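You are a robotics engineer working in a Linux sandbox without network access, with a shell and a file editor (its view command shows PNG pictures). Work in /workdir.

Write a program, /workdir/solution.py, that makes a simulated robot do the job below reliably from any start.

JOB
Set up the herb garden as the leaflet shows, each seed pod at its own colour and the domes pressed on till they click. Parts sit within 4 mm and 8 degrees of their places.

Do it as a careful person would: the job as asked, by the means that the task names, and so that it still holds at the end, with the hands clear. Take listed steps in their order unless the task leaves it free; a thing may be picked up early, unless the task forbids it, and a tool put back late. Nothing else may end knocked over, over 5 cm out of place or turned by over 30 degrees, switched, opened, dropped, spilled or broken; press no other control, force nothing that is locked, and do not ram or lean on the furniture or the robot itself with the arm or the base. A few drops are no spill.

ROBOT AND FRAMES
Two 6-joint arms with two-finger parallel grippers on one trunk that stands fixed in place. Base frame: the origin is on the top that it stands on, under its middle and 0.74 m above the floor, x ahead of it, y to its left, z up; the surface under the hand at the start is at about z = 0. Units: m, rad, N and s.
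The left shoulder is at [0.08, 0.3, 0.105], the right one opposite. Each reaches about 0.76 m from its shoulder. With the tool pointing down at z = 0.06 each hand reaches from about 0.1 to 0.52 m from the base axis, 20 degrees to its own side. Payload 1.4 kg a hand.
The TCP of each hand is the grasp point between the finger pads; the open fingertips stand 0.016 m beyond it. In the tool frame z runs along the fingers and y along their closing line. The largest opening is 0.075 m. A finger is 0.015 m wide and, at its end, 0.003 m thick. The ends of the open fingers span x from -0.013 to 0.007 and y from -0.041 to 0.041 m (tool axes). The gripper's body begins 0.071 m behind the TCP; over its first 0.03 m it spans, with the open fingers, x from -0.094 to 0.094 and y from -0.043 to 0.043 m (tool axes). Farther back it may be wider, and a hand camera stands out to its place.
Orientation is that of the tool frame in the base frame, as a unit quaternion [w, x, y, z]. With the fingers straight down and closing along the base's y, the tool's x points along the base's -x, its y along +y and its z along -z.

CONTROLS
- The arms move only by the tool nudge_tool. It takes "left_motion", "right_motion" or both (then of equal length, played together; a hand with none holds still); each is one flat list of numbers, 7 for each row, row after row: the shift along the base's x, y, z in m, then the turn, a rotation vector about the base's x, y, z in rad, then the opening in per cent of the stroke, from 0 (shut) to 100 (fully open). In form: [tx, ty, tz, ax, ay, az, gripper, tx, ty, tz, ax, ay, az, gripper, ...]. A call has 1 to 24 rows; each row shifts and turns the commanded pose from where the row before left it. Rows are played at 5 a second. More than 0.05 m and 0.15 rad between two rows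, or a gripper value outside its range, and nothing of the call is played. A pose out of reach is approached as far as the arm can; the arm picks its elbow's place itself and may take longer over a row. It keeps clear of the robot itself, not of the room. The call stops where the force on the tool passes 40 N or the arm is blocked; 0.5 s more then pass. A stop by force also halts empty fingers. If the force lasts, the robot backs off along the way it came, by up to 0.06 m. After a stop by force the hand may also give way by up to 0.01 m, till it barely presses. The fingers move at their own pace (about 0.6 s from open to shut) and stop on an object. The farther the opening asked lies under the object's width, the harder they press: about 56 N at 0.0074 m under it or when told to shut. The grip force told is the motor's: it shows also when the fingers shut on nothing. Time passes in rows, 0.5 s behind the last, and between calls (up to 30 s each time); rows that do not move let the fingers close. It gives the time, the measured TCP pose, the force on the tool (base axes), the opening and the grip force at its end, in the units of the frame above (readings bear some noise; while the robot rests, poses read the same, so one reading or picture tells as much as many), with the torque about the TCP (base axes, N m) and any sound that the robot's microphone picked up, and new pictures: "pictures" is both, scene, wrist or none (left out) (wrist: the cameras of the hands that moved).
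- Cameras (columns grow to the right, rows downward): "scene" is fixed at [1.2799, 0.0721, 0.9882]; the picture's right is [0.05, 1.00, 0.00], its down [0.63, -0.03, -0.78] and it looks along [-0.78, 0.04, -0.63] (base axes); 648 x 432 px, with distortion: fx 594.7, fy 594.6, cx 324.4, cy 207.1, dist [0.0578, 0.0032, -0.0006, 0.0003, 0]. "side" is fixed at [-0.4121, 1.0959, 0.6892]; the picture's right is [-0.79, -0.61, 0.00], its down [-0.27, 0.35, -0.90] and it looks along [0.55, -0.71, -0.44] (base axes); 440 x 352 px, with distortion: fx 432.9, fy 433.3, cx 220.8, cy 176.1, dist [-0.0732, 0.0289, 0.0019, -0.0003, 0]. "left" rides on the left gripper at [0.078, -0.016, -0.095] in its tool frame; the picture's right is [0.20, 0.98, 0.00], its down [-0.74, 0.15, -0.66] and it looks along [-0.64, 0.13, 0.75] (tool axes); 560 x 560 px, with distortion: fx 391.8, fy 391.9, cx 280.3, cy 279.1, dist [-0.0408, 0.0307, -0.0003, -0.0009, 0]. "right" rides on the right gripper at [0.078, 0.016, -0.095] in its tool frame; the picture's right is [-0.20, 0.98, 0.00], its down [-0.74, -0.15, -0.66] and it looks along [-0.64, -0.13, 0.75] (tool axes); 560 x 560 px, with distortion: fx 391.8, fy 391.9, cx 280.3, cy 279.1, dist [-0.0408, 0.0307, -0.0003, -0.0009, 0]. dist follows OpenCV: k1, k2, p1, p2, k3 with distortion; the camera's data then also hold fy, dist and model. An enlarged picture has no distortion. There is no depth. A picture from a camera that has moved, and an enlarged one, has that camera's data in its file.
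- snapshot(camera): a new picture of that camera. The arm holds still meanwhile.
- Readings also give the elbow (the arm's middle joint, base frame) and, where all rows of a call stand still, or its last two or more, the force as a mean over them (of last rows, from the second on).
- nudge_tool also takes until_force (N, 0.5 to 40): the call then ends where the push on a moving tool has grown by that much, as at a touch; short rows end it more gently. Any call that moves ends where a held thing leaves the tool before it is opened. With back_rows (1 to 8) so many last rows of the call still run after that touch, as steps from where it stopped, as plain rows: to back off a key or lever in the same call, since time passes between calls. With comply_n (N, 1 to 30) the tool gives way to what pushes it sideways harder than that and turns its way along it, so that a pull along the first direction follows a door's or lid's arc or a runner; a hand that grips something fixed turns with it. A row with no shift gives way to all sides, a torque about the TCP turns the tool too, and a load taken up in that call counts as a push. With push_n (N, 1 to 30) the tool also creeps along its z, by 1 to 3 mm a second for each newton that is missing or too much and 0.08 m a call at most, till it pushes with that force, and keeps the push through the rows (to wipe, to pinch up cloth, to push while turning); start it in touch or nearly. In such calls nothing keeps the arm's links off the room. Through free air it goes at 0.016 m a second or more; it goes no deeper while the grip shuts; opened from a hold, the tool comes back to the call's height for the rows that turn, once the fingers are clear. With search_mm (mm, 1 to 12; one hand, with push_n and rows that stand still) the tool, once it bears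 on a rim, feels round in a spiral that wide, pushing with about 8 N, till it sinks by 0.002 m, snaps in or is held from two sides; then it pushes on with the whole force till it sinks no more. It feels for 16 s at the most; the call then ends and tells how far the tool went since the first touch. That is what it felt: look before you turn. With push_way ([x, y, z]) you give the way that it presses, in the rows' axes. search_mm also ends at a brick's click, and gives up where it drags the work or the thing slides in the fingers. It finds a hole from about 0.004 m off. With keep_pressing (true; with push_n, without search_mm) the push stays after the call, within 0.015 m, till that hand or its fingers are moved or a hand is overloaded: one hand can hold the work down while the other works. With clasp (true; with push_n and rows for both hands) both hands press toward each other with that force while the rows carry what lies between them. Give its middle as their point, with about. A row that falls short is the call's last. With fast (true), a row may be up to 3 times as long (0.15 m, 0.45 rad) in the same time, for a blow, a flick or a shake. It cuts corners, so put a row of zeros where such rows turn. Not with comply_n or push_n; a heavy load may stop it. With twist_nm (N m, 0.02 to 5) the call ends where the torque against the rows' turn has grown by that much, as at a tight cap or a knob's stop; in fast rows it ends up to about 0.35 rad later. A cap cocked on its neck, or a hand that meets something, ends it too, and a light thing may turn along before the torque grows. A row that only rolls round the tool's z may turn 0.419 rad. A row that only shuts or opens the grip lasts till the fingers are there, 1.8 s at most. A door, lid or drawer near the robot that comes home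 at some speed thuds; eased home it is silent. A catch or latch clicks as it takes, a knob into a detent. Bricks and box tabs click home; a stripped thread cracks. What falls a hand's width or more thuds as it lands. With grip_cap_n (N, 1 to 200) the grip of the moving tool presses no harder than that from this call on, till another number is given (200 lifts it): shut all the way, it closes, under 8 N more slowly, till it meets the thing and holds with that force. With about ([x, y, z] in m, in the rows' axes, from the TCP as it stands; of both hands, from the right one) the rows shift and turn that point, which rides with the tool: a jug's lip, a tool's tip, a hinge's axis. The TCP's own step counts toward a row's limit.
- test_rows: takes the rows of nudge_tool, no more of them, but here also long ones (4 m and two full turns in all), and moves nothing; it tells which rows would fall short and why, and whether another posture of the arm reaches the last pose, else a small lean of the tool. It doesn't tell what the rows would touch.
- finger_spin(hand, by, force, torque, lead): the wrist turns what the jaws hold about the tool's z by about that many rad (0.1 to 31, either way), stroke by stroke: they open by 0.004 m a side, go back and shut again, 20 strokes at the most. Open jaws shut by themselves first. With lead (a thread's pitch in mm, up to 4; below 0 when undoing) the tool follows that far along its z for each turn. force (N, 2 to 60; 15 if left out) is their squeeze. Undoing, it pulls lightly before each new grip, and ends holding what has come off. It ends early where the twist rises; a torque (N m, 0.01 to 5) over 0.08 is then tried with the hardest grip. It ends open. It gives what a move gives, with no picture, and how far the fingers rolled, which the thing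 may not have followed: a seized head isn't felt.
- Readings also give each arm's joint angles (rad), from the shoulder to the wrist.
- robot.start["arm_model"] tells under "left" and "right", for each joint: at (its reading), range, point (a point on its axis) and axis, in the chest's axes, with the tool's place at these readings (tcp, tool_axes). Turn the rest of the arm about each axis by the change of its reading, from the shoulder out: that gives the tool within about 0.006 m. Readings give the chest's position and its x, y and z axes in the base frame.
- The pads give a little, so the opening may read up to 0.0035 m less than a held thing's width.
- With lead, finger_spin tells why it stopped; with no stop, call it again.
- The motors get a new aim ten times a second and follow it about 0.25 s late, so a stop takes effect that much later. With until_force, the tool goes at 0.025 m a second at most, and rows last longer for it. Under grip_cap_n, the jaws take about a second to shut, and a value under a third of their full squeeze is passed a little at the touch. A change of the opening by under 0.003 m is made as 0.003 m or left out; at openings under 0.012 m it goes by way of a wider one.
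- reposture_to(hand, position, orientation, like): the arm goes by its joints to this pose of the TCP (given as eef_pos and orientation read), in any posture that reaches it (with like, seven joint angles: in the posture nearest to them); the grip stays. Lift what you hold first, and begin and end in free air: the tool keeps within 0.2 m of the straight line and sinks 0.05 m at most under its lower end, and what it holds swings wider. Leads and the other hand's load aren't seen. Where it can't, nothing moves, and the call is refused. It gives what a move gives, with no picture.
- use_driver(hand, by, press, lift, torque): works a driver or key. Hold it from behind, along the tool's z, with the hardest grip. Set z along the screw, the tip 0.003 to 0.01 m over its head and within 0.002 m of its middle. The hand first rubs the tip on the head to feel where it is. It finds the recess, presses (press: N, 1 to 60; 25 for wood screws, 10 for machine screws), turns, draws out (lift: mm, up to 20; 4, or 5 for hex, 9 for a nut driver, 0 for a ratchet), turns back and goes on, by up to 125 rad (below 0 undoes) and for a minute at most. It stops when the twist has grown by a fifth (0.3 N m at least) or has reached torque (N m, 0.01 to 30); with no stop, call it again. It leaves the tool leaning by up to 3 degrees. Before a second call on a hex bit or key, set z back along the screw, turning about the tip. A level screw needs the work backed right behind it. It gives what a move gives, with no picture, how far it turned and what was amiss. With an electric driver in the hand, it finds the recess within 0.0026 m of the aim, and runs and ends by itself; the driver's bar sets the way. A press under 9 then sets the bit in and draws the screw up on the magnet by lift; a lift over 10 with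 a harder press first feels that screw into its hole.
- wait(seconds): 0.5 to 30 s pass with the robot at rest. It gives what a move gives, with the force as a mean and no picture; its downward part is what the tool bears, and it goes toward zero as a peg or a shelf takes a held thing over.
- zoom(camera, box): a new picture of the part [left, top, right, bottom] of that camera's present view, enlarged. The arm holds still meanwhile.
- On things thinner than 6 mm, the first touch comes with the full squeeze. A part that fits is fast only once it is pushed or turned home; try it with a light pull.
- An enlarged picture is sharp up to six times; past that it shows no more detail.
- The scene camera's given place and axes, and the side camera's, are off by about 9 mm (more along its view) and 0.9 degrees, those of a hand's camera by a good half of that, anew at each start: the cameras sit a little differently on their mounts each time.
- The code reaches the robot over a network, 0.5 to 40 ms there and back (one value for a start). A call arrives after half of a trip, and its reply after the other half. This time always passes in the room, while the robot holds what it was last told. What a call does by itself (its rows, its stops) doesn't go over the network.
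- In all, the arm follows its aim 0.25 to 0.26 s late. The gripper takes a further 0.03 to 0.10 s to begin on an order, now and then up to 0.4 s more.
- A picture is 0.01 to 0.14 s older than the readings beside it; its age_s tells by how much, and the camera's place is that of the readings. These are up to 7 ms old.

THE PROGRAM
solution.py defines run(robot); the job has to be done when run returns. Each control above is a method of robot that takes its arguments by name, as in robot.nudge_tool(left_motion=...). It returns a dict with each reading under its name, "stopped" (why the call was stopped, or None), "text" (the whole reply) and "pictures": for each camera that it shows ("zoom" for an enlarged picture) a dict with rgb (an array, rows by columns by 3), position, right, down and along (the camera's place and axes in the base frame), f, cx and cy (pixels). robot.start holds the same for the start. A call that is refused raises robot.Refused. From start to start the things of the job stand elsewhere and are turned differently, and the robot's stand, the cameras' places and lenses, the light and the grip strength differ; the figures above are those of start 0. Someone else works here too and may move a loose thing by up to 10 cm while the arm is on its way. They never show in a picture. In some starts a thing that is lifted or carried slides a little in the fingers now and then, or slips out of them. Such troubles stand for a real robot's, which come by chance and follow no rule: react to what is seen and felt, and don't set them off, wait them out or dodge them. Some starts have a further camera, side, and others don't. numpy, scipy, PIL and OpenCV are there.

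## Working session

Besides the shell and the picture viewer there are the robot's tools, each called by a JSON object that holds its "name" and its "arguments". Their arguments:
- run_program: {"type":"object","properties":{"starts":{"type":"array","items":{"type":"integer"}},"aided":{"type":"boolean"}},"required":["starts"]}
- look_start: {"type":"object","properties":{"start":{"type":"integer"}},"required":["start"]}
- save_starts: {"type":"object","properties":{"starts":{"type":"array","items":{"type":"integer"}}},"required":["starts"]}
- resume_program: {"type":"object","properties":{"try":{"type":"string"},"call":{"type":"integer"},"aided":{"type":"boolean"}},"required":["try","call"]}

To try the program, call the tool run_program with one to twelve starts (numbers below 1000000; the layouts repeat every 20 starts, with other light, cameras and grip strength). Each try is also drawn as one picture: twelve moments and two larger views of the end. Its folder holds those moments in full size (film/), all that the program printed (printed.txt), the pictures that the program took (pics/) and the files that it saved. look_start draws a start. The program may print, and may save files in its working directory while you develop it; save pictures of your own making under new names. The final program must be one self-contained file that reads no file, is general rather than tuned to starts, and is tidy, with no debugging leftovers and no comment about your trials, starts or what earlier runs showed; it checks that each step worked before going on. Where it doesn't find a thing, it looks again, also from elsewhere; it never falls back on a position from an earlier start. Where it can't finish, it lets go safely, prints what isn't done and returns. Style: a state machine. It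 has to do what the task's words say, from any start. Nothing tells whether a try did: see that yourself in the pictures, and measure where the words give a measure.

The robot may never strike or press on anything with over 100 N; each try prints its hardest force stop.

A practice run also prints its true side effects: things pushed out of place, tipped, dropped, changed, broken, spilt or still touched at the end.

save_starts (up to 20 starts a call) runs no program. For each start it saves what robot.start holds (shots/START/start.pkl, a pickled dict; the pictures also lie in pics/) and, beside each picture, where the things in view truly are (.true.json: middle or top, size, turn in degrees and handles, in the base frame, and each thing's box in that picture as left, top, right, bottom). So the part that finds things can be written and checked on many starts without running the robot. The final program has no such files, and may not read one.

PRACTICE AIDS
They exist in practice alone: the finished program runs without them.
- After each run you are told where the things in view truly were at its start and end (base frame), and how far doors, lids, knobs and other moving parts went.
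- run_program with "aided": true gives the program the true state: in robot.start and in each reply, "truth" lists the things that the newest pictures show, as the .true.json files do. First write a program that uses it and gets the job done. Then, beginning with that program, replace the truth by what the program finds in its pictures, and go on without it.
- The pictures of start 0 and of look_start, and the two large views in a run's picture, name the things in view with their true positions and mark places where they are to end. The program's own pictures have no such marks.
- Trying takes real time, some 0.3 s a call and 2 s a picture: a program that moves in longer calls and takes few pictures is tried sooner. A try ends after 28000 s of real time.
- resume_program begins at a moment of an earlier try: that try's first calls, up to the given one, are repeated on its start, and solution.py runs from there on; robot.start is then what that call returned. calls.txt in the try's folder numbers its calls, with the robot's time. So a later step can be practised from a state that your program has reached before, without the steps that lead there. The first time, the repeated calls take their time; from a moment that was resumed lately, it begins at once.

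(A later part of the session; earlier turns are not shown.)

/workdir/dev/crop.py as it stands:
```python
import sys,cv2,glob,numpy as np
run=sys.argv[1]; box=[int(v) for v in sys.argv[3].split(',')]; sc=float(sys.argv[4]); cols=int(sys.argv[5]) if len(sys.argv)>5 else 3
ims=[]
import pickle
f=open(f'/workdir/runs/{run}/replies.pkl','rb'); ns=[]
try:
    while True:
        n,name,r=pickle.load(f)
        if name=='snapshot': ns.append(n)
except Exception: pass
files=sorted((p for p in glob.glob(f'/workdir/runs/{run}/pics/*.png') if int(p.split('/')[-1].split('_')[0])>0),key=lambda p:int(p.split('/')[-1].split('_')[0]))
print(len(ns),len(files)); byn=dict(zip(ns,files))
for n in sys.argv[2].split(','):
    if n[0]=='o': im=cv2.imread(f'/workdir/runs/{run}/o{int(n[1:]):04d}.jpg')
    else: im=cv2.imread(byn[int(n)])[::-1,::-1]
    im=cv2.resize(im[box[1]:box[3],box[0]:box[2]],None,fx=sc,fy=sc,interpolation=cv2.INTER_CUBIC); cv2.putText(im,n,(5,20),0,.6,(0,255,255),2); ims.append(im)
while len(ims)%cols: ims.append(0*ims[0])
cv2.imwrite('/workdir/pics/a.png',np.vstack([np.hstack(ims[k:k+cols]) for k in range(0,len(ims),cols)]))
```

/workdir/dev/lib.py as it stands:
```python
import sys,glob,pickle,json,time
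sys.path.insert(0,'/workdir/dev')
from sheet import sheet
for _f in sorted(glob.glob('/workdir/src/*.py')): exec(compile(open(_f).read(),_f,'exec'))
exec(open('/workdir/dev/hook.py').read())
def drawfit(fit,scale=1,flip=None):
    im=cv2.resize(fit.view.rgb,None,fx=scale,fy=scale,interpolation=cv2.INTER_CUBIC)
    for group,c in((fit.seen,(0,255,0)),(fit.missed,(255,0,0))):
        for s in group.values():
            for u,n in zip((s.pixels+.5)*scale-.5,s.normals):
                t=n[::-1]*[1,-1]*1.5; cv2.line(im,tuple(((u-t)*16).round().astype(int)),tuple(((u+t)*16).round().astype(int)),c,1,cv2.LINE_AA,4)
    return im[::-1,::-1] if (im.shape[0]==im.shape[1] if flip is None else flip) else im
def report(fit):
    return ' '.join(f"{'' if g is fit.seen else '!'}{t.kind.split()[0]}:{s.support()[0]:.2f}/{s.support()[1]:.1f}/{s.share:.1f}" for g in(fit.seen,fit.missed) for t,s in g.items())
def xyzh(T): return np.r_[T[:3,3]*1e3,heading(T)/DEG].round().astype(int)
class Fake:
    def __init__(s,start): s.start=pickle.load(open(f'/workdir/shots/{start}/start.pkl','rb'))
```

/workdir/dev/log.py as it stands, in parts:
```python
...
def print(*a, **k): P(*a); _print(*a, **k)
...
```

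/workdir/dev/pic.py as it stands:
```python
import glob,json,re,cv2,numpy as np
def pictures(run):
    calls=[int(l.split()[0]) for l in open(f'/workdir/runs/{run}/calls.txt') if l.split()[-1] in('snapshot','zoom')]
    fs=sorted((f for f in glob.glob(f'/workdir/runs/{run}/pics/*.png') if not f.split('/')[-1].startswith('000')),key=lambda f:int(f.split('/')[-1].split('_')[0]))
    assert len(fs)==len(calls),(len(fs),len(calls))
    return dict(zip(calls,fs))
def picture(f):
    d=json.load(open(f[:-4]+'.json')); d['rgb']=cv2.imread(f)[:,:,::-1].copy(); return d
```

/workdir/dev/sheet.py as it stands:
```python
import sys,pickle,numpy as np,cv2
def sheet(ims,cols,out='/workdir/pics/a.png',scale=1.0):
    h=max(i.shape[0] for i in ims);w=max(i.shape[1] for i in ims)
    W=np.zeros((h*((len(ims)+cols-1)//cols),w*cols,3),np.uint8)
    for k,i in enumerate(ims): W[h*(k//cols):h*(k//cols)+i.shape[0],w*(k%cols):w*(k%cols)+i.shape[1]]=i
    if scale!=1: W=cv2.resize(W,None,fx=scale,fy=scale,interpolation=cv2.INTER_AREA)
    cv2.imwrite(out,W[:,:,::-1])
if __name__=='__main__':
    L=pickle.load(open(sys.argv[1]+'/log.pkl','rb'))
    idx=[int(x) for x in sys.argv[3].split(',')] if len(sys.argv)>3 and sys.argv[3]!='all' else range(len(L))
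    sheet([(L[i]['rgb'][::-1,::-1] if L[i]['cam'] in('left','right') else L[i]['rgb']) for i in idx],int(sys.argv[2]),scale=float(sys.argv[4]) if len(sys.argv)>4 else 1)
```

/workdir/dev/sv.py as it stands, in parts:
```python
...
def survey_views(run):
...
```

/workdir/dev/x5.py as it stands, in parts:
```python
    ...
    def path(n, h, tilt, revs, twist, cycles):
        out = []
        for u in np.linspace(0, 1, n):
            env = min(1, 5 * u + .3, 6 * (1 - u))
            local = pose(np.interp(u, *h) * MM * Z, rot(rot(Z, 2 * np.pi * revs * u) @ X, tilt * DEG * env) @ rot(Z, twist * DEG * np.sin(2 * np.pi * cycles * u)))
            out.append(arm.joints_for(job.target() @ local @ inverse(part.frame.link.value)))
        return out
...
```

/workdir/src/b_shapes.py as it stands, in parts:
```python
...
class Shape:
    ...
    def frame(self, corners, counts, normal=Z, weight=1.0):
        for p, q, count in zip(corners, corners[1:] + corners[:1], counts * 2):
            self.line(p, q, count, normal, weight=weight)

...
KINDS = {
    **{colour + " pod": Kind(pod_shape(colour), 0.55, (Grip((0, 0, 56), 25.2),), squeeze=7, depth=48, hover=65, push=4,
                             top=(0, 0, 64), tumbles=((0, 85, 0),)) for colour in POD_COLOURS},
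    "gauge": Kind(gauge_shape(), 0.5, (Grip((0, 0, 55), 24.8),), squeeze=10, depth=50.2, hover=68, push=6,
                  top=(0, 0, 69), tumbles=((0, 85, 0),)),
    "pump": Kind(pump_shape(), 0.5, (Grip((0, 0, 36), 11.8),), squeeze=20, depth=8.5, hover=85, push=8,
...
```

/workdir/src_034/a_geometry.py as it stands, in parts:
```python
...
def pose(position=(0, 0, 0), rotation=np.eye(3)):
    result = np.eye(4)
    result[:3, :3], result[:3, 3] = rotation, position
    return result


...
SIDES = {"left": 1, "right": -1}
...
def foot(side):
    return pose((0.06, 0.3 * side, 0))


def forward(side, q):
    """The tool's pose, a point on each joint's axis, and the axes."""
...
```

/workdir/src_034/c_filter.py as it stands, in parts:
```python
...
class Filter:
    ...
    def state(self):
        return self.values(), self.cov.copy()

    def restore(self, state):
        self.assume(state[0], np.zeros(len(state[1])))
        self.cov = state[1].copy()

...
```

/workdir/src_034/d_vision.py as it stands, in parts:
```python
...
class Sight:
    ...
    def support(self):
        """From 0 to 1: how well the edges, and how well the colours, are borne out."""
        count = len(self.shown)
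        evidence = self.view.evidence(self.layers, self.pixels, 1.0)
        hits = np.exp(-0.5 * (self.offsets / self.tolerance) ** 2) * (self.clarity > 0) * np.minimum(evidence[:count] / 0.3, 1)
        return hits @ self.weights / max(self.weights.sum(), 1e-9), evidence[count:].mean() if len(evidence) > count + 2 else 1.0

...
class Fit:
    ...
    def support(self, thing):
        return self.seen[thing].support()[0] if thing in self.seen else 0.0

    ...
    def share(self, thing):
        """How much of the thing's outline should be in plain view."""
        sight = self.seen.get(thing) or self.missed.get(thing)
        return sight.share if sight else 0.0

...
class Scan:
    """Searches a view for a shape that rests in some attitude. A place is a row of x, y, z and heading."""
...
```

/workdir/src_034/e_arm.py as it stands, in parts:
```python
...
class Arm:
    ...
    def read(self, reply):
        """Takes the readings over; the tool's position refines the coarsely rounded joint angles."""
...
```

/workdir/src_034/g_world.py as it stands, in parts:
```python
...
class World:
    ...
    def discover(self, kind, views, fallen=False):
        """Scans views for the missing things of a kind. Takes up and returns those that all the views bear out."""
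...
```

```bash
cd /workdir && python dev/crop.py 035_start143 o103,o108,o110,o112,o117,o124 0,0,560,560 0.9 3; grep -E '"n": (9[89]|1[01][0-9]),' runs/035_start143/mot.txt | python -c "
import sys,json,numpy as np
exec(open('/workdir/dev/lib.py').read())
np.set_printoptions(precision=1,suppress=True,linewidth=200)
for l in sys.stdin:
    d=json.loads(l); side=SIDES[d['arm']]; T=foot(side)@forward(side,np.array(d['q']))[0]
    print(d['n'],d['arm'],d['by'],len(d['c']),T[:3,3]*1e3,T[:3,2].round(2)*100,np.array(d['F']),d['stop'])
"; grep -n "plan" runs/035_start143/log.txt
```

```text
58 58
99 left play follow 4 [341.7 169.6 144.8] [ -5. -14. -99.] [-4.6  1.6 -2.4] False
100 left play follow 24 [278.8 408.4 235.7] [ 33.  15. -93.] [ 3.3 -0.1  0.7] False
101 left play follow 9 [252.  434.5 249. ] [ 34.  25. -91.] [ 1.1 -0.2 -0.7] False
102 right play follow 23 [ 448.  -178.5  120.2] [ 46.   2. -89.] [-0.7 -6.1  6.2] False
104 right play follow 9 [ 438.7 -128.9  106. ] [ 40.  20. -89.] [0.  1.2 1.7] False
105 right play follow 9 [ 443.  -146.1  114.6] [ 43.  12. -89.] [0.7 0.9 1.6] False
106 right play follow 7 [ 440.2 -150.   114.6] [ 43.  12. -89.] [-1.1  0.5  2.4] False
107 right play follow 7 [ 442.7 -150.7  112.9] [ 43.  12. -89.] [-0.9 -0.2  0.8] False
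109 right play follow 12 [ 439.1 -121.1  114. ] [ 48. -14. -87.] [-0.6  0.8  1.4] False
111 right play follow 6 [ 443.7 -120.9   97.4] [ 47. -13. -88.] [-10.   -0.1   9.2] False
113 right play follow 8 [ 446.3 -112.1   79.1] [ 46. -22. -86.] [-9.9  5.5 10.8] False
114 right play follow 7 [ 465.2 -127.7   59.9] [ 47. -26. -84.] [-6.   0.5  2.4] False
115 right play follow 9 [ 467.8 -135.9   75.5] [ 50. -30. -81.] [-0.5  0.   1.2] False
116 right play follow 8 [ 458.5 -124.4   74.3] [ 48. -26. -84.] [-1.3  0.   1.2] False
118 right play follow 4 [ 448.5 -121.5   81.9] [ 46. -27. -85.] [ 0.3  0.3 -3.2] False
119 right play follow 3 [ 448.7 -119.6   91.2] [ 47. -26. -84.] [ 1.3  0.1 -2.4] False
5:plan left cost 3.6 tilt 35 az -16>-18 (0, 0, 36) from [467. -67. 15.]
30:plan left cost 3.0 tilt 10 az -0>-93 (23, 0, 9.5) from [327. 366. 16.]
53:plan right cost 3.1 tilt 25 az 15>42 (0, 0, 55) from [ 465. -157. 3.]
```

View /workdir/pics/a.png

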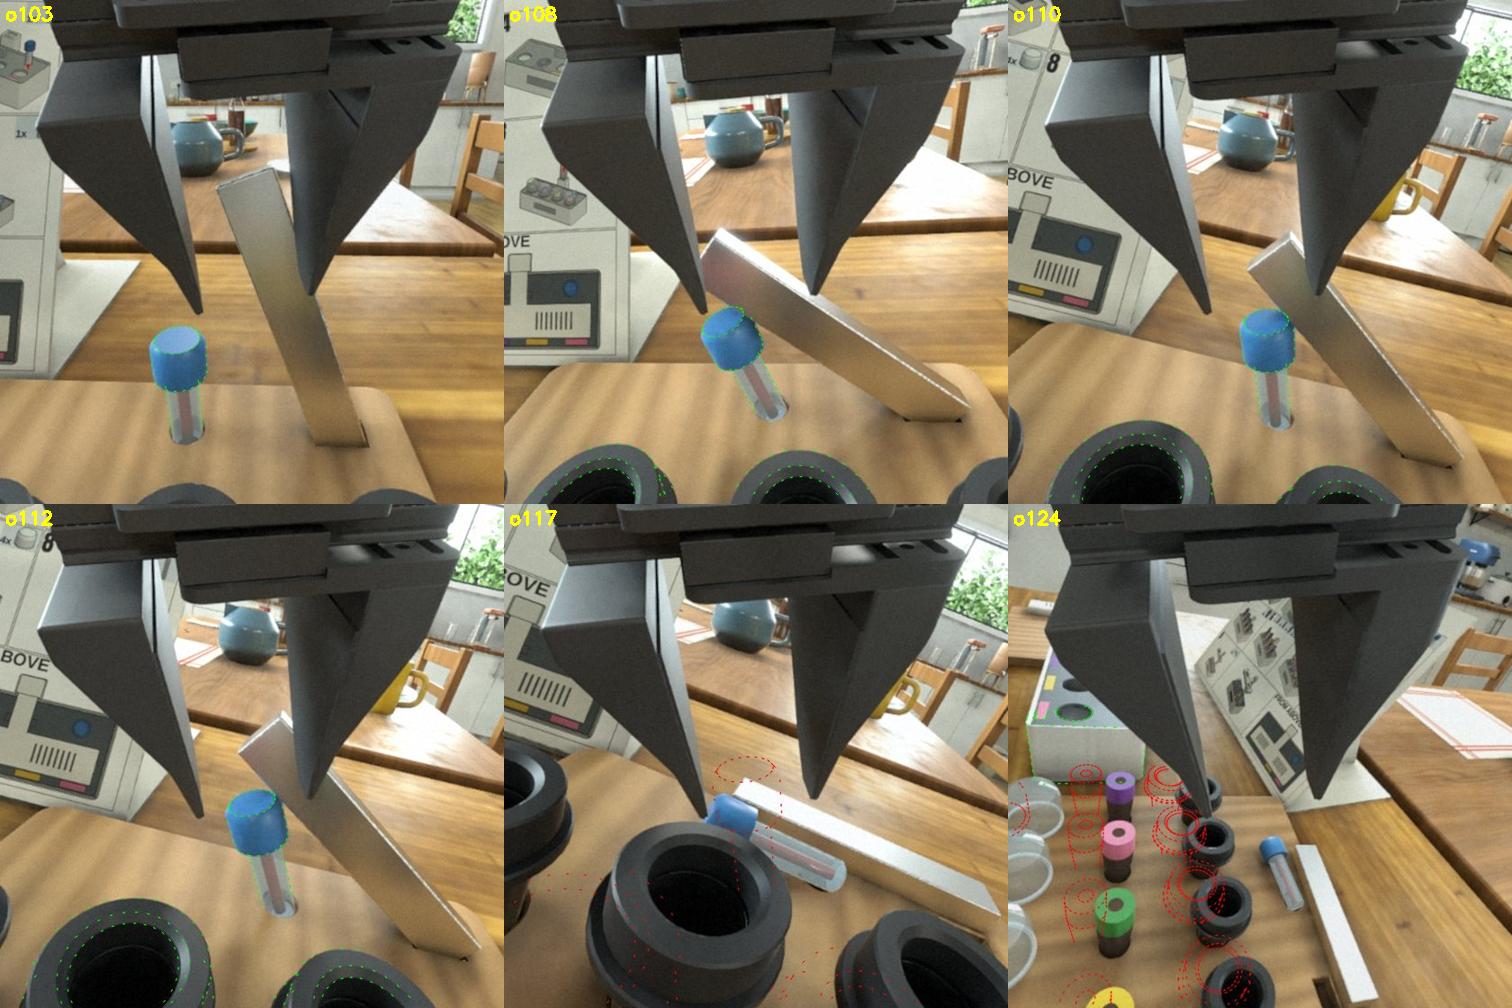

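```bash
cd /workdir && sed -n 2p runs/035_start143/log.txt; for f in runs/03[0145]_*/log.txt; do echo -n "$(basename $(dirname $f)) "; sed -n 2,3p $f | grep -o 'post \[[^]]*\]' | tr '\n' ' '; sed -n 2,3p $f | tr '|' '\n' | grep -c '\['; done; cat dev/sv2.py; cat dev/lib.py
```

```text
green pod [ 309 -170 4 -5] | purple pod [311 -46 4 0] | yellow pod [ 308 -233 4 0] | pink pod [ 310 -108 4 0] | gauge [ 465 -157 3 0] | pump [467 -67 15 -1] | pot [ 385 -234 3 0] | pot [ 387 -109 3 0] | pot [ 386 -172 3 0] | pot [388 -47 3 0] | tank [322 150 0 -3] | deck [327 366 16 90] | lamp [327 451 16 -90] | dome [ 236 -106 16 0] | dome [237 -44 16 0] | dome [ 235 -169 16 0] | dome [ 234 -231 16 0] | post [242 489 15 -1]
030_start10 0
030_start15 0
030_start18 0
030_start3 0
030_start7 0
031_start101 post [ 462 -228 4 0] 18
031_start104 post [ 481 -227 4 0] 18
031_start108 post [ 458 -239 4 -1] 18
031_start112 post [ 469 -228 4 -1] 18
031_start114 post [ 458 -227 3 0] 18
031_start116 post [ 469 -228 4 2] 18
034_start122 post [ 466 -232 3 -2] 18
034_start125 post [ 477 -221 5 -1] 18
034_start126 post [ 476 -226 3 1] 18
034_start131 post [ 476 -232 4 2] 18
034_start132 post [ 466 -230 4 -1] 18
034_start133 post [ 477 -224 3 1] 18
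035_start140 post [ 464 -222 4 1] 18
035_start143 post [242 489 15 -1] 18
035_start147 post [ 462 -227 4 1] 18
035_start149 post [ 469 -221 4 -180] 18
035_start150 post [ 456 -227 3 2] 18
035_start155 post [ 459 -229 4 0] 18
exec(open('/workdir/dev/sv.py').read().split("if __name__")[0])
import collections
for run in sys.argv[1:]:
    w,views=survey_views(run); t0=time.time()
    for kind in KINDS: w.discover(kind,views)
    odd=[f"{t.kind}{xyzh(t.frame.pose())}" for t in w.things if not KINDS[t.kind].large and min(abs(t.frame.pose()[0,3]-x) for x in {'dome':(.235,),'pot':(.385,)}.get(t.kind,(.309,) if 'pod' in t.kind else (.463,)))>.014]
    print(run,'%.0fs'%(time.time()-t0),len(w.things),'missing',[t.kind for t in w.everything if not t.found],'odd',odd,flush=True)
import sys,glob,pickle,json,time
sys.path.insert(0,'/workdir/dev')
from sheet import sheet
for _f in sorted(glob.glob('/workdir/src/*.py')): exec(compile(open(_f).read(),_f,'exec'))
exec(open('/workdir/dev/hook.py').read())
def drawfit(fit,scale=1,flip=None):
    im=cv2.resize(fit.view.rgb,None,fx=scale,fy=scale,interpolation=cv2.INTER_CUBIC)
    for group,c in((fit.seen,(0,255,0)),(fit.missed,(255,0,0))):
        for s in group.values():
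            for u,n in zip((s.pixels+.5)*scale-.5,s.normals):
                t=n[::-1]*[1,-1]*1.5; cv2.line(im,tuple(((u-t)*16).round().astype(int)),tuple(((u+t)*16).round().astype(int)),c,1,cv2.LINE_AA,4)
    return im[::-1,::-1] if (im.shape[0]==im.shape[1] if flip is None else flip) else im
def report(fit):
    return ' '.join(f"{'' if g is fit.seen else '!'}{t.kind.split()[0]}:{s.support()[0]:.2f}/{s.support()[1]:.1f}/{s.share:.1f}" for g in(fit.seen,fit.missed) for t,s in g.items())
def xyzh(T): return np.r_[T[:3,3]*1e3,heading(T)/DEG].round().astype(int)
class Fake:
    def __init__(s,start): s.start=pickle.load(open(f'/workdir/shots/{start}/start.pkl','rb'))
```

```bash
cd /workdir && cat dev/sv.py && cat > dev/t5.py <<'EOF'
exec(open('/workdir/dev/sv.py').read().split("if __name__")[0])
w,views=survey_views(sys.argv[1])
A=World.adopt; pics=[]
def ad(self,thing,parent,local,first,views,resting=None):
    if thing.kind!='post': return A(self,thing,parent,local,first,views,resting)
    F=self.fit; log_=[]
    def f(view,things=None):
        r=F(view,things); log_.append('%d:%.2f/%.1f'%(views.index(view),r.support(thing),r.share(thing)))
        if r.share(thing): pics.append(drawfit(r))
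        return r
    self.fit=f; st=self.belief.state(); p=xyzh(parent.pose()@local); r=A(self,thing,parent,local,first,views,resting); del self.fit
    print(p,xyzh(thing.frame.pose()),r,log_); thing.found=False; self.belief.restore(st); return False
World.adopt=ad
B=Scan.best
def b(self,*a):
    r=B(self,*a)
    if self.shape is KINDS['post'].shape: print('scan',views.index(self.view),[('%.2f'%s,xyzh(p).tolist()) for s,p in r])
    return r
Scan.best=b
for kind in KINDS: w.discover(kind,views)
pics=pics[:6]
while len(pics)%3: pics.append(0*pics[0])
cv2.imwrite('pics/a.png',np.vstack([np.hstack(pics[k:k+3]) for k in range(0,len(pics),3)])[:,:,::-1])
EOF
python dev/t5.py 035_start143
```

```text
exec(open('/workdir/dev/lib.py').read())
from pic import pictures, picture
import re
class Replay:
    def __init__(s, run):
        st=int(run.split('start')[1]); s.start=pickle.load(open(f'/workdir/shots/{st%20}/start.pkl','rb')); s.Refused=KeyError
    def snapshot(s, camera): return {'pictures':{camera:s.pic}}
def survey_views(run):
    log=open(f'/workdir/runs/{run}/log.txt').read(); end=int(re.search(r'CHOOSE n=(\d+)',log).group(1))
    mot=[json.loads(l) for l in open(f'/workdir/runs/{run}/mot.txt')]
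    r=Replay(run); w=World(r); views=[]; cal=set()
    for a in w.rig.arms: a.chain.joints=np.array(next(m for m in mot if m['arm']==a.name)['q0'])
    for n,f in pictures(run).items():
        if n>end: break
        for a in w.rig.arms:
            ms=[m for m in mot if m['arm']==a.name and m['n']<n]
            if ms: a.chain.joints=np.array(ms[-1]['q'])
        a=next(a for a in w.rig.arms if a.name in f.split('/')[-1]); r.pic=picture(f)
        if a not in cal: cal.add(a); w.calibrate(a)
        else: views.append(w.rig.view(a,keep=True)); views[-1].name=a.name[0]+str(n)
    return w,views
def listing(w): return ' | '.join(f"{t.kind} {xyzh(t.frame.pose())}" for t in w.things)
if __name__=='__main__':
    for run in sys.argv[1:]:
        w,views=survey_views(run); t0=time.time()
        _fit=World.fit
        def fit(self,view,things=None):
            f=_fit(self,view,things)
            if report(f) and os.environ.get('V'): print('   ',view.name,report(f))
            return f
        World.fit=fit
        for kind in KINDS:
            new=w.discover(kind,views)
            if os.environ.get('V'): print(kind,[xyzh(t.frame.pose()) for t in new])
        World.fit=_fit
        print(run,'%.0fs'%(time.time()-t0),len(w.things),listing(w))
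        for v in views: print('  ',v.name,report(w.fit(v)))
scan 0 [('0.26', [526, 354, -1, 4]), ('0.40', [240, 490, 18, -3]), ('0.30', [493, 504, 7, 6])]
scan 1 [('0.34', [302, 296, 5, -88]), ('0.34', [525, 284, -1, -89]), ('0.32', [333, 295, 1, -11])]
scan 2 [('0.33', [357, 15, 18, -102]), ('0.39', [453, 70, -2, 1]), ('0.39', [301, 22, -2, -90])]
scan 3 [('0.37', [477, -250, -2, -8]), ('0.35', [427, -198, 20, -41]), ('0.38', [350, 20, 14, -98])]
scan 4 [('0.35', [321, -3, 1, -99]), ('0.34', [258, 10, 20, -5]), ('0.33', [236, -86, 20, 57])]
scan 5 [('0.34', [263, -92, 20, 28]), ('0.28', [412, -288, 1, 9]), ('0.33', [293, -126, 0, -79])]
scan 6 [('0.36', [408, -245, 16, -90]), ('0.31', [326, -228, 7, 30]), ('0.35', [445, -237, 7, 2])]
scan 7 [('0.39', [313, -172, 2, -47]), ('0.36', [315, -45, 2, 1]), ('0.30', [431, -47, -2, 37])]
scan 8 [('0.43', [474, -75, -2, 0]), ('0.24', [515, -64, 2, -80]), ('0.35', [452, -75, 11, 0])]
scan 9 [('0.36', [321, -42, -2, 10]), ('0.29', [454, -35, 5, 7]), ('0.32', [257, -72, 14, -61])]
scan 10 [('0.30', [181, 333, 2, -71]), ('0.29', [240, 168, 9, -24]), ('0.25', [177, 302, 17, -90])]
[474 -75  -2   0] [0 0 0 0] False ['8:0.42/0.7']
[240 490  18  -3] [242 489  15  -1] True ['0:0.68/0.7', '1:0.00/0.0', '2:0.00/0.0', '3:0.00/0.0', '4:0.00/0.0', '5:0.00/0.0', '6:0.00/0.0', '7:0.00/0.0', '8:0.00/0.0', '9:0.00/0.0', '10:0.00/0.0']
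[453  70  -2   1] [0 0 0 0] False ['2:0.45/0.8']
[ 313 -172    2  -47] [0 0 0 0] False ['7:0.37/0.8']
[350  20  14 -98] [0 0 0 0] False ['3:0.39/0.8']
[ 477 -250   -2   -8] [ 464 -234    4   -2] True ['3:0.69/0.8', '0:0.00/0.0', '1:0.00/0.0', '2:0.00/0.0', '4:0.59/0.2', '5:0.00/0.8', '6:0.46/0.4', '7:0.00/0.2', '8:0.37/0.8', '9:0.71/0.3', '10:0.00/0.0']
[ 408 -245   16  -90] [0 0 0 0] False ['6:0.32/0.8']
[315 -45   2   1] [0 0 0 0] False ['7:0.32/0.8']
```

View /workdir/pics/a.png

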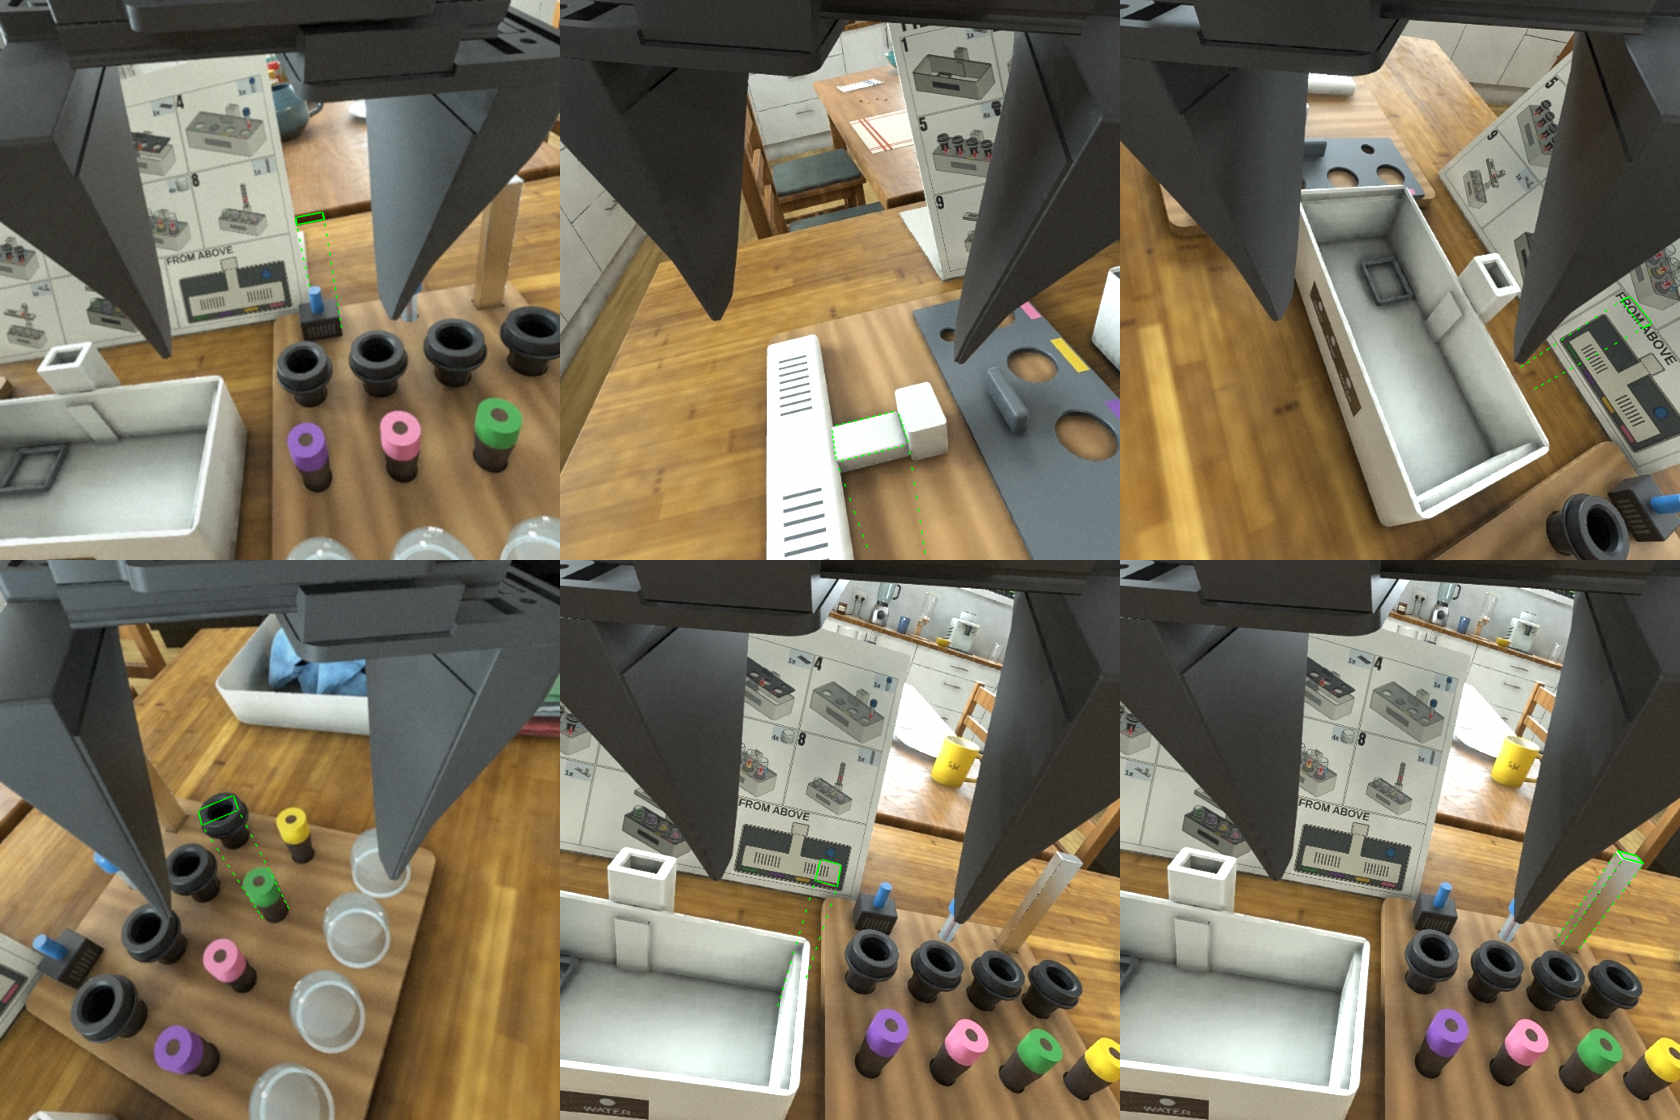

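```bash
cd /workdir && cat > dev/t6.py <<'EOF'
exec(open('/workdir/dev/sv.py').read().split("if __name__")[0])
os.makedirs('/workdir/sv',exist_ok=True)
for d in sorted(glob.glob('/workdir/runs/03[145]_*')):
    run=os.path.basename(d)
    if os.path.exists(f'/workdir/sv/{run}.pkl'): continue
    w,views=survey_views(run)
    for kind in KINDS:
        if kind!='post': w.discover(kind,views)
    pickle.dump((w,views),open(f'/workdir/sv/{run}.pkl','wb')); print(run,len(w.things),flush=True)
EOF
(timeout 560 python dev/t6.py > /tmp/t6.txt 2>&1 &) ; cut -c1-210 runs/035_start147/log.txt | awk '/^REACH n=726/,/^REACH n=877/'
```

```text
REACH n=726 t=1194 dome
@730 dome:86/10 hand [-2.7 -1.2 36.2 -0.3 0.1 0.3]
settle [1.1]
@732 dome:86/10 hand [-1.4 -0.4 39.8 -0.1 -0. 0.2]
@734 dome:83/10 hand [-0.2 0.6 0.8 -0. -0.1 -0.1]
GRASP n=734 t=1208 dome
#736 grip_c=8 F [-1 -1 0] w 45.5 g 9 z 48.4
@737 dome:75/9 hand [-0.6 -0.1 2.7 -0.3 0.1 -0. ]
@739 dome:79/9 hand [-0.9 -0.1 3.4 0.2 0. -0.2]
CARRY n=739 t=1214 dome
ALIGN n=743 t=1227 dome
@744 tank:69/7 dome:75/9 hand [-1. -0.3 3.7 0.2 0.2 -0.2] seat [-0.1 -1.5 41.6 -0.1 0.2 -0.3]
@746 tank:64/7 dome:69/9 hand [-1.1 -0.3 3.8 0.2 0.4 -0.2] seat [-0.2 1.4 16.4 0.4 0.3 0.1]
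settle [1.3 0.3]
@749 tank:63/7 dome:79/9 hand [-0.6 -0.1 5.3 0.8 -1.7 -0.4] seat [ 0. -0.7 14.6 -2. -0.2 0. ]
settle [0.4]
@751 tank:63/7 dome:81/9 hand [-0.6 -0.1 5.3 0.8 -1.8 -0.4] seat [-0.1 0.1 16.4 -0.2 0. 0. ]
SLIP_ON n=751 t=1235 dome
#752 until_=12 F [5 7 5] w 45.5 g 9 z 123.7
@753 tank:64/7 dome:75/8 hand [-0.4 -0.2 5.3 0.6 -2.2 -0.4] seat [ 0.9 -0.6 9.9 -1.4 -0.2 0.1]
@756 tank:65/7 dome:74/9 hand [-0.5 -0.2 5.4 0.6 -2.1 -0.4] seat [ 1.7 -2.1 22.4 -0.3 0. 0.1]
settle [0.7 0.4]
@759 tank:65/7 dome:82/9 hand [-0.5 -0.2 5.4 0.6 -2.1 -0.4] seat [-0.5 0.4 16.1 0.3 0. -0.1]
#760 until_=12 F [4 4 3] w 45.5 g 10 z 122.3
@761 tank:64/7 dome:62/8 hand [-0.5 -0.3 5.2 0.5 -2.5 -0.3] seat [ 0.3 -1.7 8.6 -1.2 -0.4 -0. ]
@763 tank:66/7 dome:78/9 hand [-0.4 -0.3 5.3 0.5 -2.6 -0.3] seat [ 0.4 2.7 15. 0.2 0.2 0.2]
settle [1.3 0.8 0.4]
@767 tank:66/7 dome:82/9 hand [-0.4 -0.3 5.3 0.5 -2.6 -0.3] seat [-0.1 0.1 16.4 0.1 0.1 -0. ]
#768 until_=12 F [ 0 0 -2] w 45.5 g 9 z 127.1
#769 push_n=4 search=3 !! the right tool went since the first touch: [-0.0019, -0.0068, -0.0078] stopped in row 12 (right hand): it sank and bears again, or is held from two sides; the c F [-1 0 2] w 45.5 g 10 
RELEASE n=770 t=1271 dome
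CHECK n=772 t=1274 dome
@773 tank:63/7 dome:73/8 hand [-7.2 -2.6 42.6 -3.6 -3.6 2. ] seat [ 0.4 1.1 6.3 -6.4 -5.4 0. ]
@776 dome:80/8 hand [ -2.6 -4.9 90.7 -13.6 -8.8 -63.1] seat [ 1.7 -0.2 6.9 -11.5 -7.2 -0.1]
CHOOSE n=776 t=1280
plan right cost 2.7 tilt 32 az 42>60 (0, 0, 11) from [313. 64. 84.]
REACH n=776 t=1280 dome
@779 tank:60/7 dome:69/8 hand [ 1. -0.3 40.5 0.5 -1.2 -0.3] seat [ 1.1 0.5 7.1 -13.3 -4.9 -15.2]
settle [2.5 2.1]
@782 tank:61/7 dome:61/8 hand [ 2.5 -0.4 41.3 0.1 0.5 0.1] seat [ 1.1 0.7 7.2 -13.3 -4.8 -15.2]
@784 tank:56/6 dome:60/8 hand [-1.7 -0.1 0.8 0.1 -0.2 0.4] seat [ 1.2 0.9 7.3 -13.2 -4.9 -15.2]
GRASP n=784 t=1293 dome
#786 grip_c=8 F [ 2 -1 1] w 46.6 g 9 z 115.9
@787 tank:57/6 dome:72/7 hand [-1.1 1.1 1.5 3.2 -2. -0.8] seat [ -0.2 -0.6 9.4 -15. -1.2 -15.7]
@789 tank:57/7 dome:60/9 hand [-1. 0.9 1.8 3.2 -3. -0.8] seat [ -0.9 0.8 28.5 -15.9 -1. -15.8]
CARRY n=789 t=1298 dome
ALIGN n=792 t=1305 dome
@793 tank:69/7 dome:68/9 hand [-1.2 0.9 1.7 3.1 -2.8 -0.8] seat [-0.5 -6.4 45.6 -1.7 0.2 -0.1]
settle [3.7 2.6 2.8 2.7]
@798 tank:69/8 dome:61/9 hand [-2.7 1.2 -4.1 2.8 -0.8 -0.6] seat [-0.1 3.6 45.1 2.4 -0.6 -0.1]
settle [0.3 2.3 3. 1.4]
@803 tank:69/7 dome:36/8 hand [-2.5 1.1 -4.2 2.6 -1. -0.5] seat [ 0.4 0.8 41.2 0.2 -0.3 -0.1]
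@805 tank:66/7 !dome:18/9 hand [-2.5 1.1 -4.2 2.6 -1. -0.5] seat [ -1.3 -17.7 31.3 -4.5 0.6 -0.2]
RECOVER n=805 t=1324 dome !! Unseen ['dome']
CARRY n=807 t=1327 dome
ALIGN n=809 t=1336 dome
@810 !dome:12/9 hand [-2.5 1.1 -4.2 2.6 -1. -0.5] seat [-1.1 2. 42.2 0.6 -0.3 0.5]
RECOVER n=810 t=1336 dome !! Unseen ['dome']
#811 until_=12 !! stopped in row 12 (right hand): the force on the tool changed by as much as was asked; the commanded pose now lies on the row's line, as far along as the tool g F [0 0 0] w 45.5 g 8 z 48.2
RELEASE n=812 t=1340 dome
CHECK n=814 t=1343 dome
@815 dome:90/10 hand [13.3 -1.4 36.4 3.3 -1. -0.8] seat [-3.9 15.9 0.9 -0.1 0.1 -0.6]
CHOOSE n=815 t=1343
plan left cost 3.6 tilt 24 az -61>-44 (0, 0, 11) from [ 223. -214. 19.]
REACH n=815 t=1343 dome
@822 dome:81/10 hand [-2.5 -0.9 38.4 0.1 -0.8 -0.1]
@824 dome:77/10 hand [-4. 0.8 -1.7 0.5 0.2 -0.2]
settle [4.4]
RECOVER n=825 t=1368 dome !! Blocked []
FIND n=828 t=1373 dome
@833 yellow:72/5c0 gauge:35/4 tank:56/6 deck:56/3 dome:35/6 dome:50/8 dome:77/10 !purple:39/4c7 !pink:2/5c0 !pot:9/5 !pot:26/5 !pot:28/5
CHOOSE n=833 t=1391
plan right cost 3.6 tilt 15 az 14>46 (0, 0, 11) from [ 225. -214. 18.]
REACH n=833 t=1391 dome
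@836 dome:67/10 hand [ 0.5 -1. 39.8 0.3 -0.1 -0. ]
@838 dome:70/10 hand [-0.7 1.4 0.8 -0.2 0.1 -0.1]
GRASP n=838 t=1398 dome
#840 grip_c=8 F [1 2 0] w 46.6 g 7 z 45.9
@841 dome:75/9 hand [-0.8 -0. 0.6 0.2 0.7 -0.2]
@843 dome:81/9 hand [-0.9 -0.1 0.8 0.3 0.9 -0.2]
CARRY n=843 t=1402 dome
ALIGN n=845 t=1408 dome
@846 tank:66/7 dome:70/10 hand [-1.1 -0.1 0.9 0.1 1.9 -0.2] seat [-0.7 0. 40.5 0. 1.6 -0.1]
settle [0.9]
@848 tank:65/7 dome:77/9 hand [-1.1 -0.1 0.8 0.2 2.1 -0.2] seat [ 0.8 1. 39.1 0.3 -0.3 -0.1]
@850 tank:65/6 dome:76/9 hand [-1.2 -0.1 0.9 0.2 2.2 -0.2] seat [ 0.1 0.8 16.9 0. -0.1 0.1]
SLIP_ON n=850 t=1412 dome
#851 until_=12 F [4 5 3] w 46.6 g 6 z 113.4
@852 tank:68/5 dome:78/7 hand [-1.2 -0. 0.6 0.3 2.1 -0.2] seat [-0.5 0.7 3.5 -0.1 -0.2 0.1]
#853 push_n=4 F [5 6 8] w 46.6 g 6 z 105.3
RELEASE n=854 t=1419 dome
CHECK n=856 t=1421 dome
@857 tank:70/7 dome:74/8 hand [-5.7 0.6 37.6 0.5 3.4 0.4] seat [-0.5 0.1 -1.8 -0.2 1.1 -0. ]
PRESS n=857 t=1421 dome
#863 grip_c=10 F [ 0 -1 0] w 0.0 g 33 z 156.4
@864 tank:82/4 dome:96/7 hand [ 5.2 1.8 52.8 1.8 -24. 29.8] seat [ 0.1 0. -2.6 -0.4 0.7 0. ]
settle [0.7 0.5]
@867 tank:78/3 dome:97/7 hand [ 6.7 3.2 40.9 1.3 -23.7 29.9] seat [ 0.1 0. -2.7 -0.5 0.8 0. ]
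#868 until_=12 F [ 4 -1 1] w 0.0 g 33 z 137.1
#869 push_n=10 F [ 3 0 11] w 0.0 g 33 z 131.7
#870 push_n=16 F [ 0 4 17] w 0.0 g 33 z 130.4
CHECK n=874 t=1459 dome
@875 tank:81/3 dome:94/8 hand [ 3.7 6. 52.3 -2.2 -25. 29.1] seat [-5.7 -5.1 -3.2 -1.1 1.2 0. ]
@877 dome:92/6 hand [ 0.1 -5.5 79. -13. -11.7 -29.1] seat [-5.8 -4.2 -3.4 -0.1 0.8 -0. ]
CHOOSE n=877 t=1464
plan left cost 3.0 tilt 5 az -104>-44 (0, 0, 11) from [312. 56. 73.]
REACH n=877 t=1464 dome
```

```bash
cd /workdir && python dev/crop.py 035_start147 773,784,789,793,798,803,805,810,815 130,220,450,560 1.4 3
```

```text
353 353
```

View /workdir/pics/a.png

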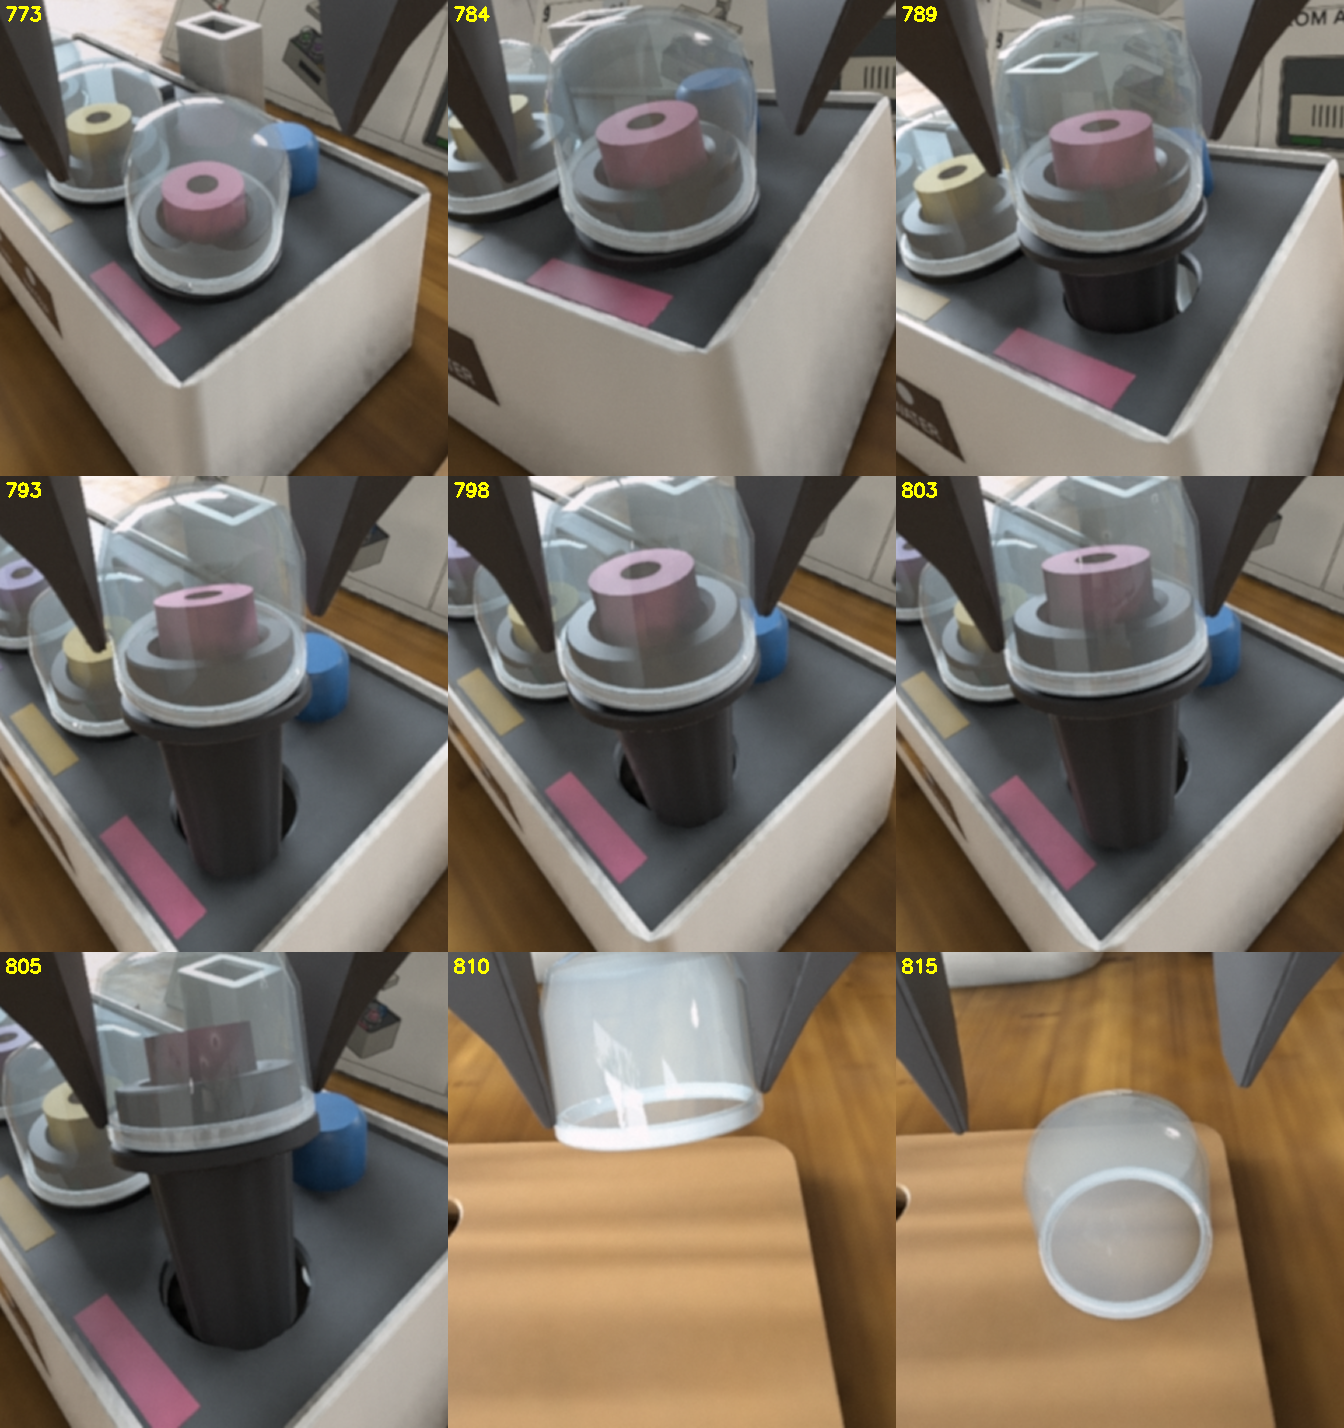

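```bash
cd /workdir && python - <<'EOF'
import json,glob
f=sorted(glob.glob('shots/0/pics/*.true.json'))[0]; d=json.load(open(f)); print(f); print(json.dumps(d)[:900])
EOF
grep -h TRIAL runs/033_*/log.txt | awk '{k=$2; n[k]++; if ($4<7.5) s[k]++} END {for (k in n) print k, s[k], n[k]}'; grep -h TRIAL runs/032_*/log.txt | awk '{k=$2; n[k]++; if ($4<7.5) s[k]++} END {for (k in n) print k, s[k], n[k]}'; grep -l truth dev/*.py; cat /tmp/t6.txt | tail -3; cat runs/035_start147/calls.txt | sed -n '380,384p'; grep -n "^CHOOSE" runs/035_start147/log.txt | sed -n '13,16p'
```

```text
shots/0/pics/000_left.true.json
{"time_s": 0.0, "things": [{"name": "herb garden tank", "centre": [0.32, 0.151, 0.053], "size": [0.266, 0.143, 0.105], "yaw": -92.0, "tilt": 0, "foot_top_z": [0.0, 0.105], "box": [-4, -5, 282, 119]}, {"name": "water pump", "centre": [0.463, -0.06, 0.043], "size": [0.04, 0.03, 0.054], "yaw": -90.0, "tilt": 0, "foot_top_z": [0.016, 0.07]}, {"name": "growing deck", "centre": [0.314, 0.4, 0.03], "size": [0.257, 0.106, 0.028], "yaw": -1.0, "tilt": 0, "foot_top_z": [0.016, 0.044], "box": [338, -4, 563, 272]}, {"name": "water gauge", "centre": [0.463, -0.15, 0.039], "size": [0.025, 0.025, 0.069], "yaw": -90.0, "tilt": 0, "foot_top_z": [0.004, 0.073]}, {"name": "net pot", "centre": [0.385, -0.042, 0.033], "size": [0.048, 0.046, 0.058], "yaw": -90.0, "tilt": 0, "foot_top_z": [0.004, 0.062]}, {"name": "basil seed pod", "centre": [0.309, -0.166, 0.036], "size": [0.024, 0.023, 0.064], "yaw": -90.0, 
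seek 14 17
hook 7 13
nudge 19 19
rosette 4 13
plain 38 75
hook 38 75
dev/e3.py
dev/hook.py
dev/log.py
dev/mot0.py
dev/x2.py
031_start101 17
380 601.0 s nudge_tool
381 601.0 s snapshot
382 602.9 s nudge_tool
383 605.4 s nudge_tool
384 607.3 s nudge_tool
285:CHOOSE n=381 t=601
329:CHOOSE n=441 t=696
374:CHOOSE n=509 t=810
407:CHOOSE n=555 t=889
```

```bash
cd /workdir && python - <<'EOF'
import json,glob
for f in sorted(glob.glob('shots/0/pics/*.true.json')):
    d=json.load(open(f)); print(f,len(d['things']),{t['name']:t['size'] for t in d['things']})
EOF
cat /tmp/t6.txt; python dev/crop.py 035_start147 810,815 180,250,420,490 3 2
```

```text
shots/0/pics/000_left.true.json 16 {'herb garden tank': [0.266, 0.143, 0.105], 'water pump': [0.04, 0.03, 0.054], 'growing deck': [0.257, 0.106, 0.028], 'water gauge': [0.025, 0.025, 0.069], 'net pot': [0.048, 0.046, 0.058], 'basil seed pod': [0.024, 0.023, 0.064], 'thyme seed pod': [0.024, 0.023, 0.064], 'dill seed pod': [0.024, 0.023, 0.064], 'chive seed pod': [0.024, 0.023, 0.064], 'lamp post': [0.024, 0.014, 0.145], 'grow lamp': [0.236, 0.125, 0.034], 'pod dome': [0.048, 0.048, 0.042]}
shots/0/pics/000_right.true.json 16 {'herb garden tank': [0.266, 0.143, 0.105], 'water pump': [0.04, 0.03, 0.054], 'growing deck': [0.257, 0.106, 0.028], 'water gauge': [0.025, 0.025, 0.069], 'net pot': [0.048, 0.046, 0.058], 'basil seed pod': [0.024, 0.023, 0.064], 'thyme seed pod': [0.024, 0.023, 0.064], 'dill seed pod': [0.024, 0.023, 0.064], 'chive seed pod': [0.024, 0.023, 0.064], 'lamp post': [0.024, 0.014, 0.145], 'grow lamp': [0.236, 0.125, 0.034], 'pod dome': [0.048, 0.048, 0.042]}
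shots/0/pics/000_scene.true.json 16 {'herb garden tank': [0.266, 0.143, 0.105], 'water pump': [0.04, 0.03, 0.054], 'growing deck': [0.257, 0.106, 0.028], 'water gauge': [0.025, 0.025, 0.069], 'net pot': [0.048, 0.046, 0.058], 'basil seed pod': [0.024, 0.023, 0.064], 'thyme seed pod': [0.024, 0.023, 0.064], 'dill seed pod': [0.024, 0.023, 0.064], 'chive seed pod': [0.024, 0.023, 0.064], 'lamp post': [0.024, 0.014, 0.145], 'grow lamp': [0.236, 0.125, 0.034], 'pod dome': [0.048, 0.048, 0.042]}
shots/0/pics/000_side.true.json 16 {'herb garden tank': [0.266, 0.143, 0.105], 'water pump': [0.04, 0.03, 0.054], 'growing deck': [0.257, 0.106, 0.028], 'water gauge': [0.025, 0.025, 0.069], 'net pot': [0.048, 0.046, 0.058], 'basil seed pod': [0.024, 0.023, 0.064], 'thyme seed pod': [0.024, 0.023, 0.064], 'dill seed pod': [0.024, 0.023, 0.064], 'chive seed pod': [0.024, 0.023, 0.064], 'lamp post': [0.024, 0.014, 0.145], 'grow lamp': [0.236, 0.125, 0.034], 'pod dome': [0.048, 0.048, 0.042]}
031_start101 17
031_start104 17
353 353
```

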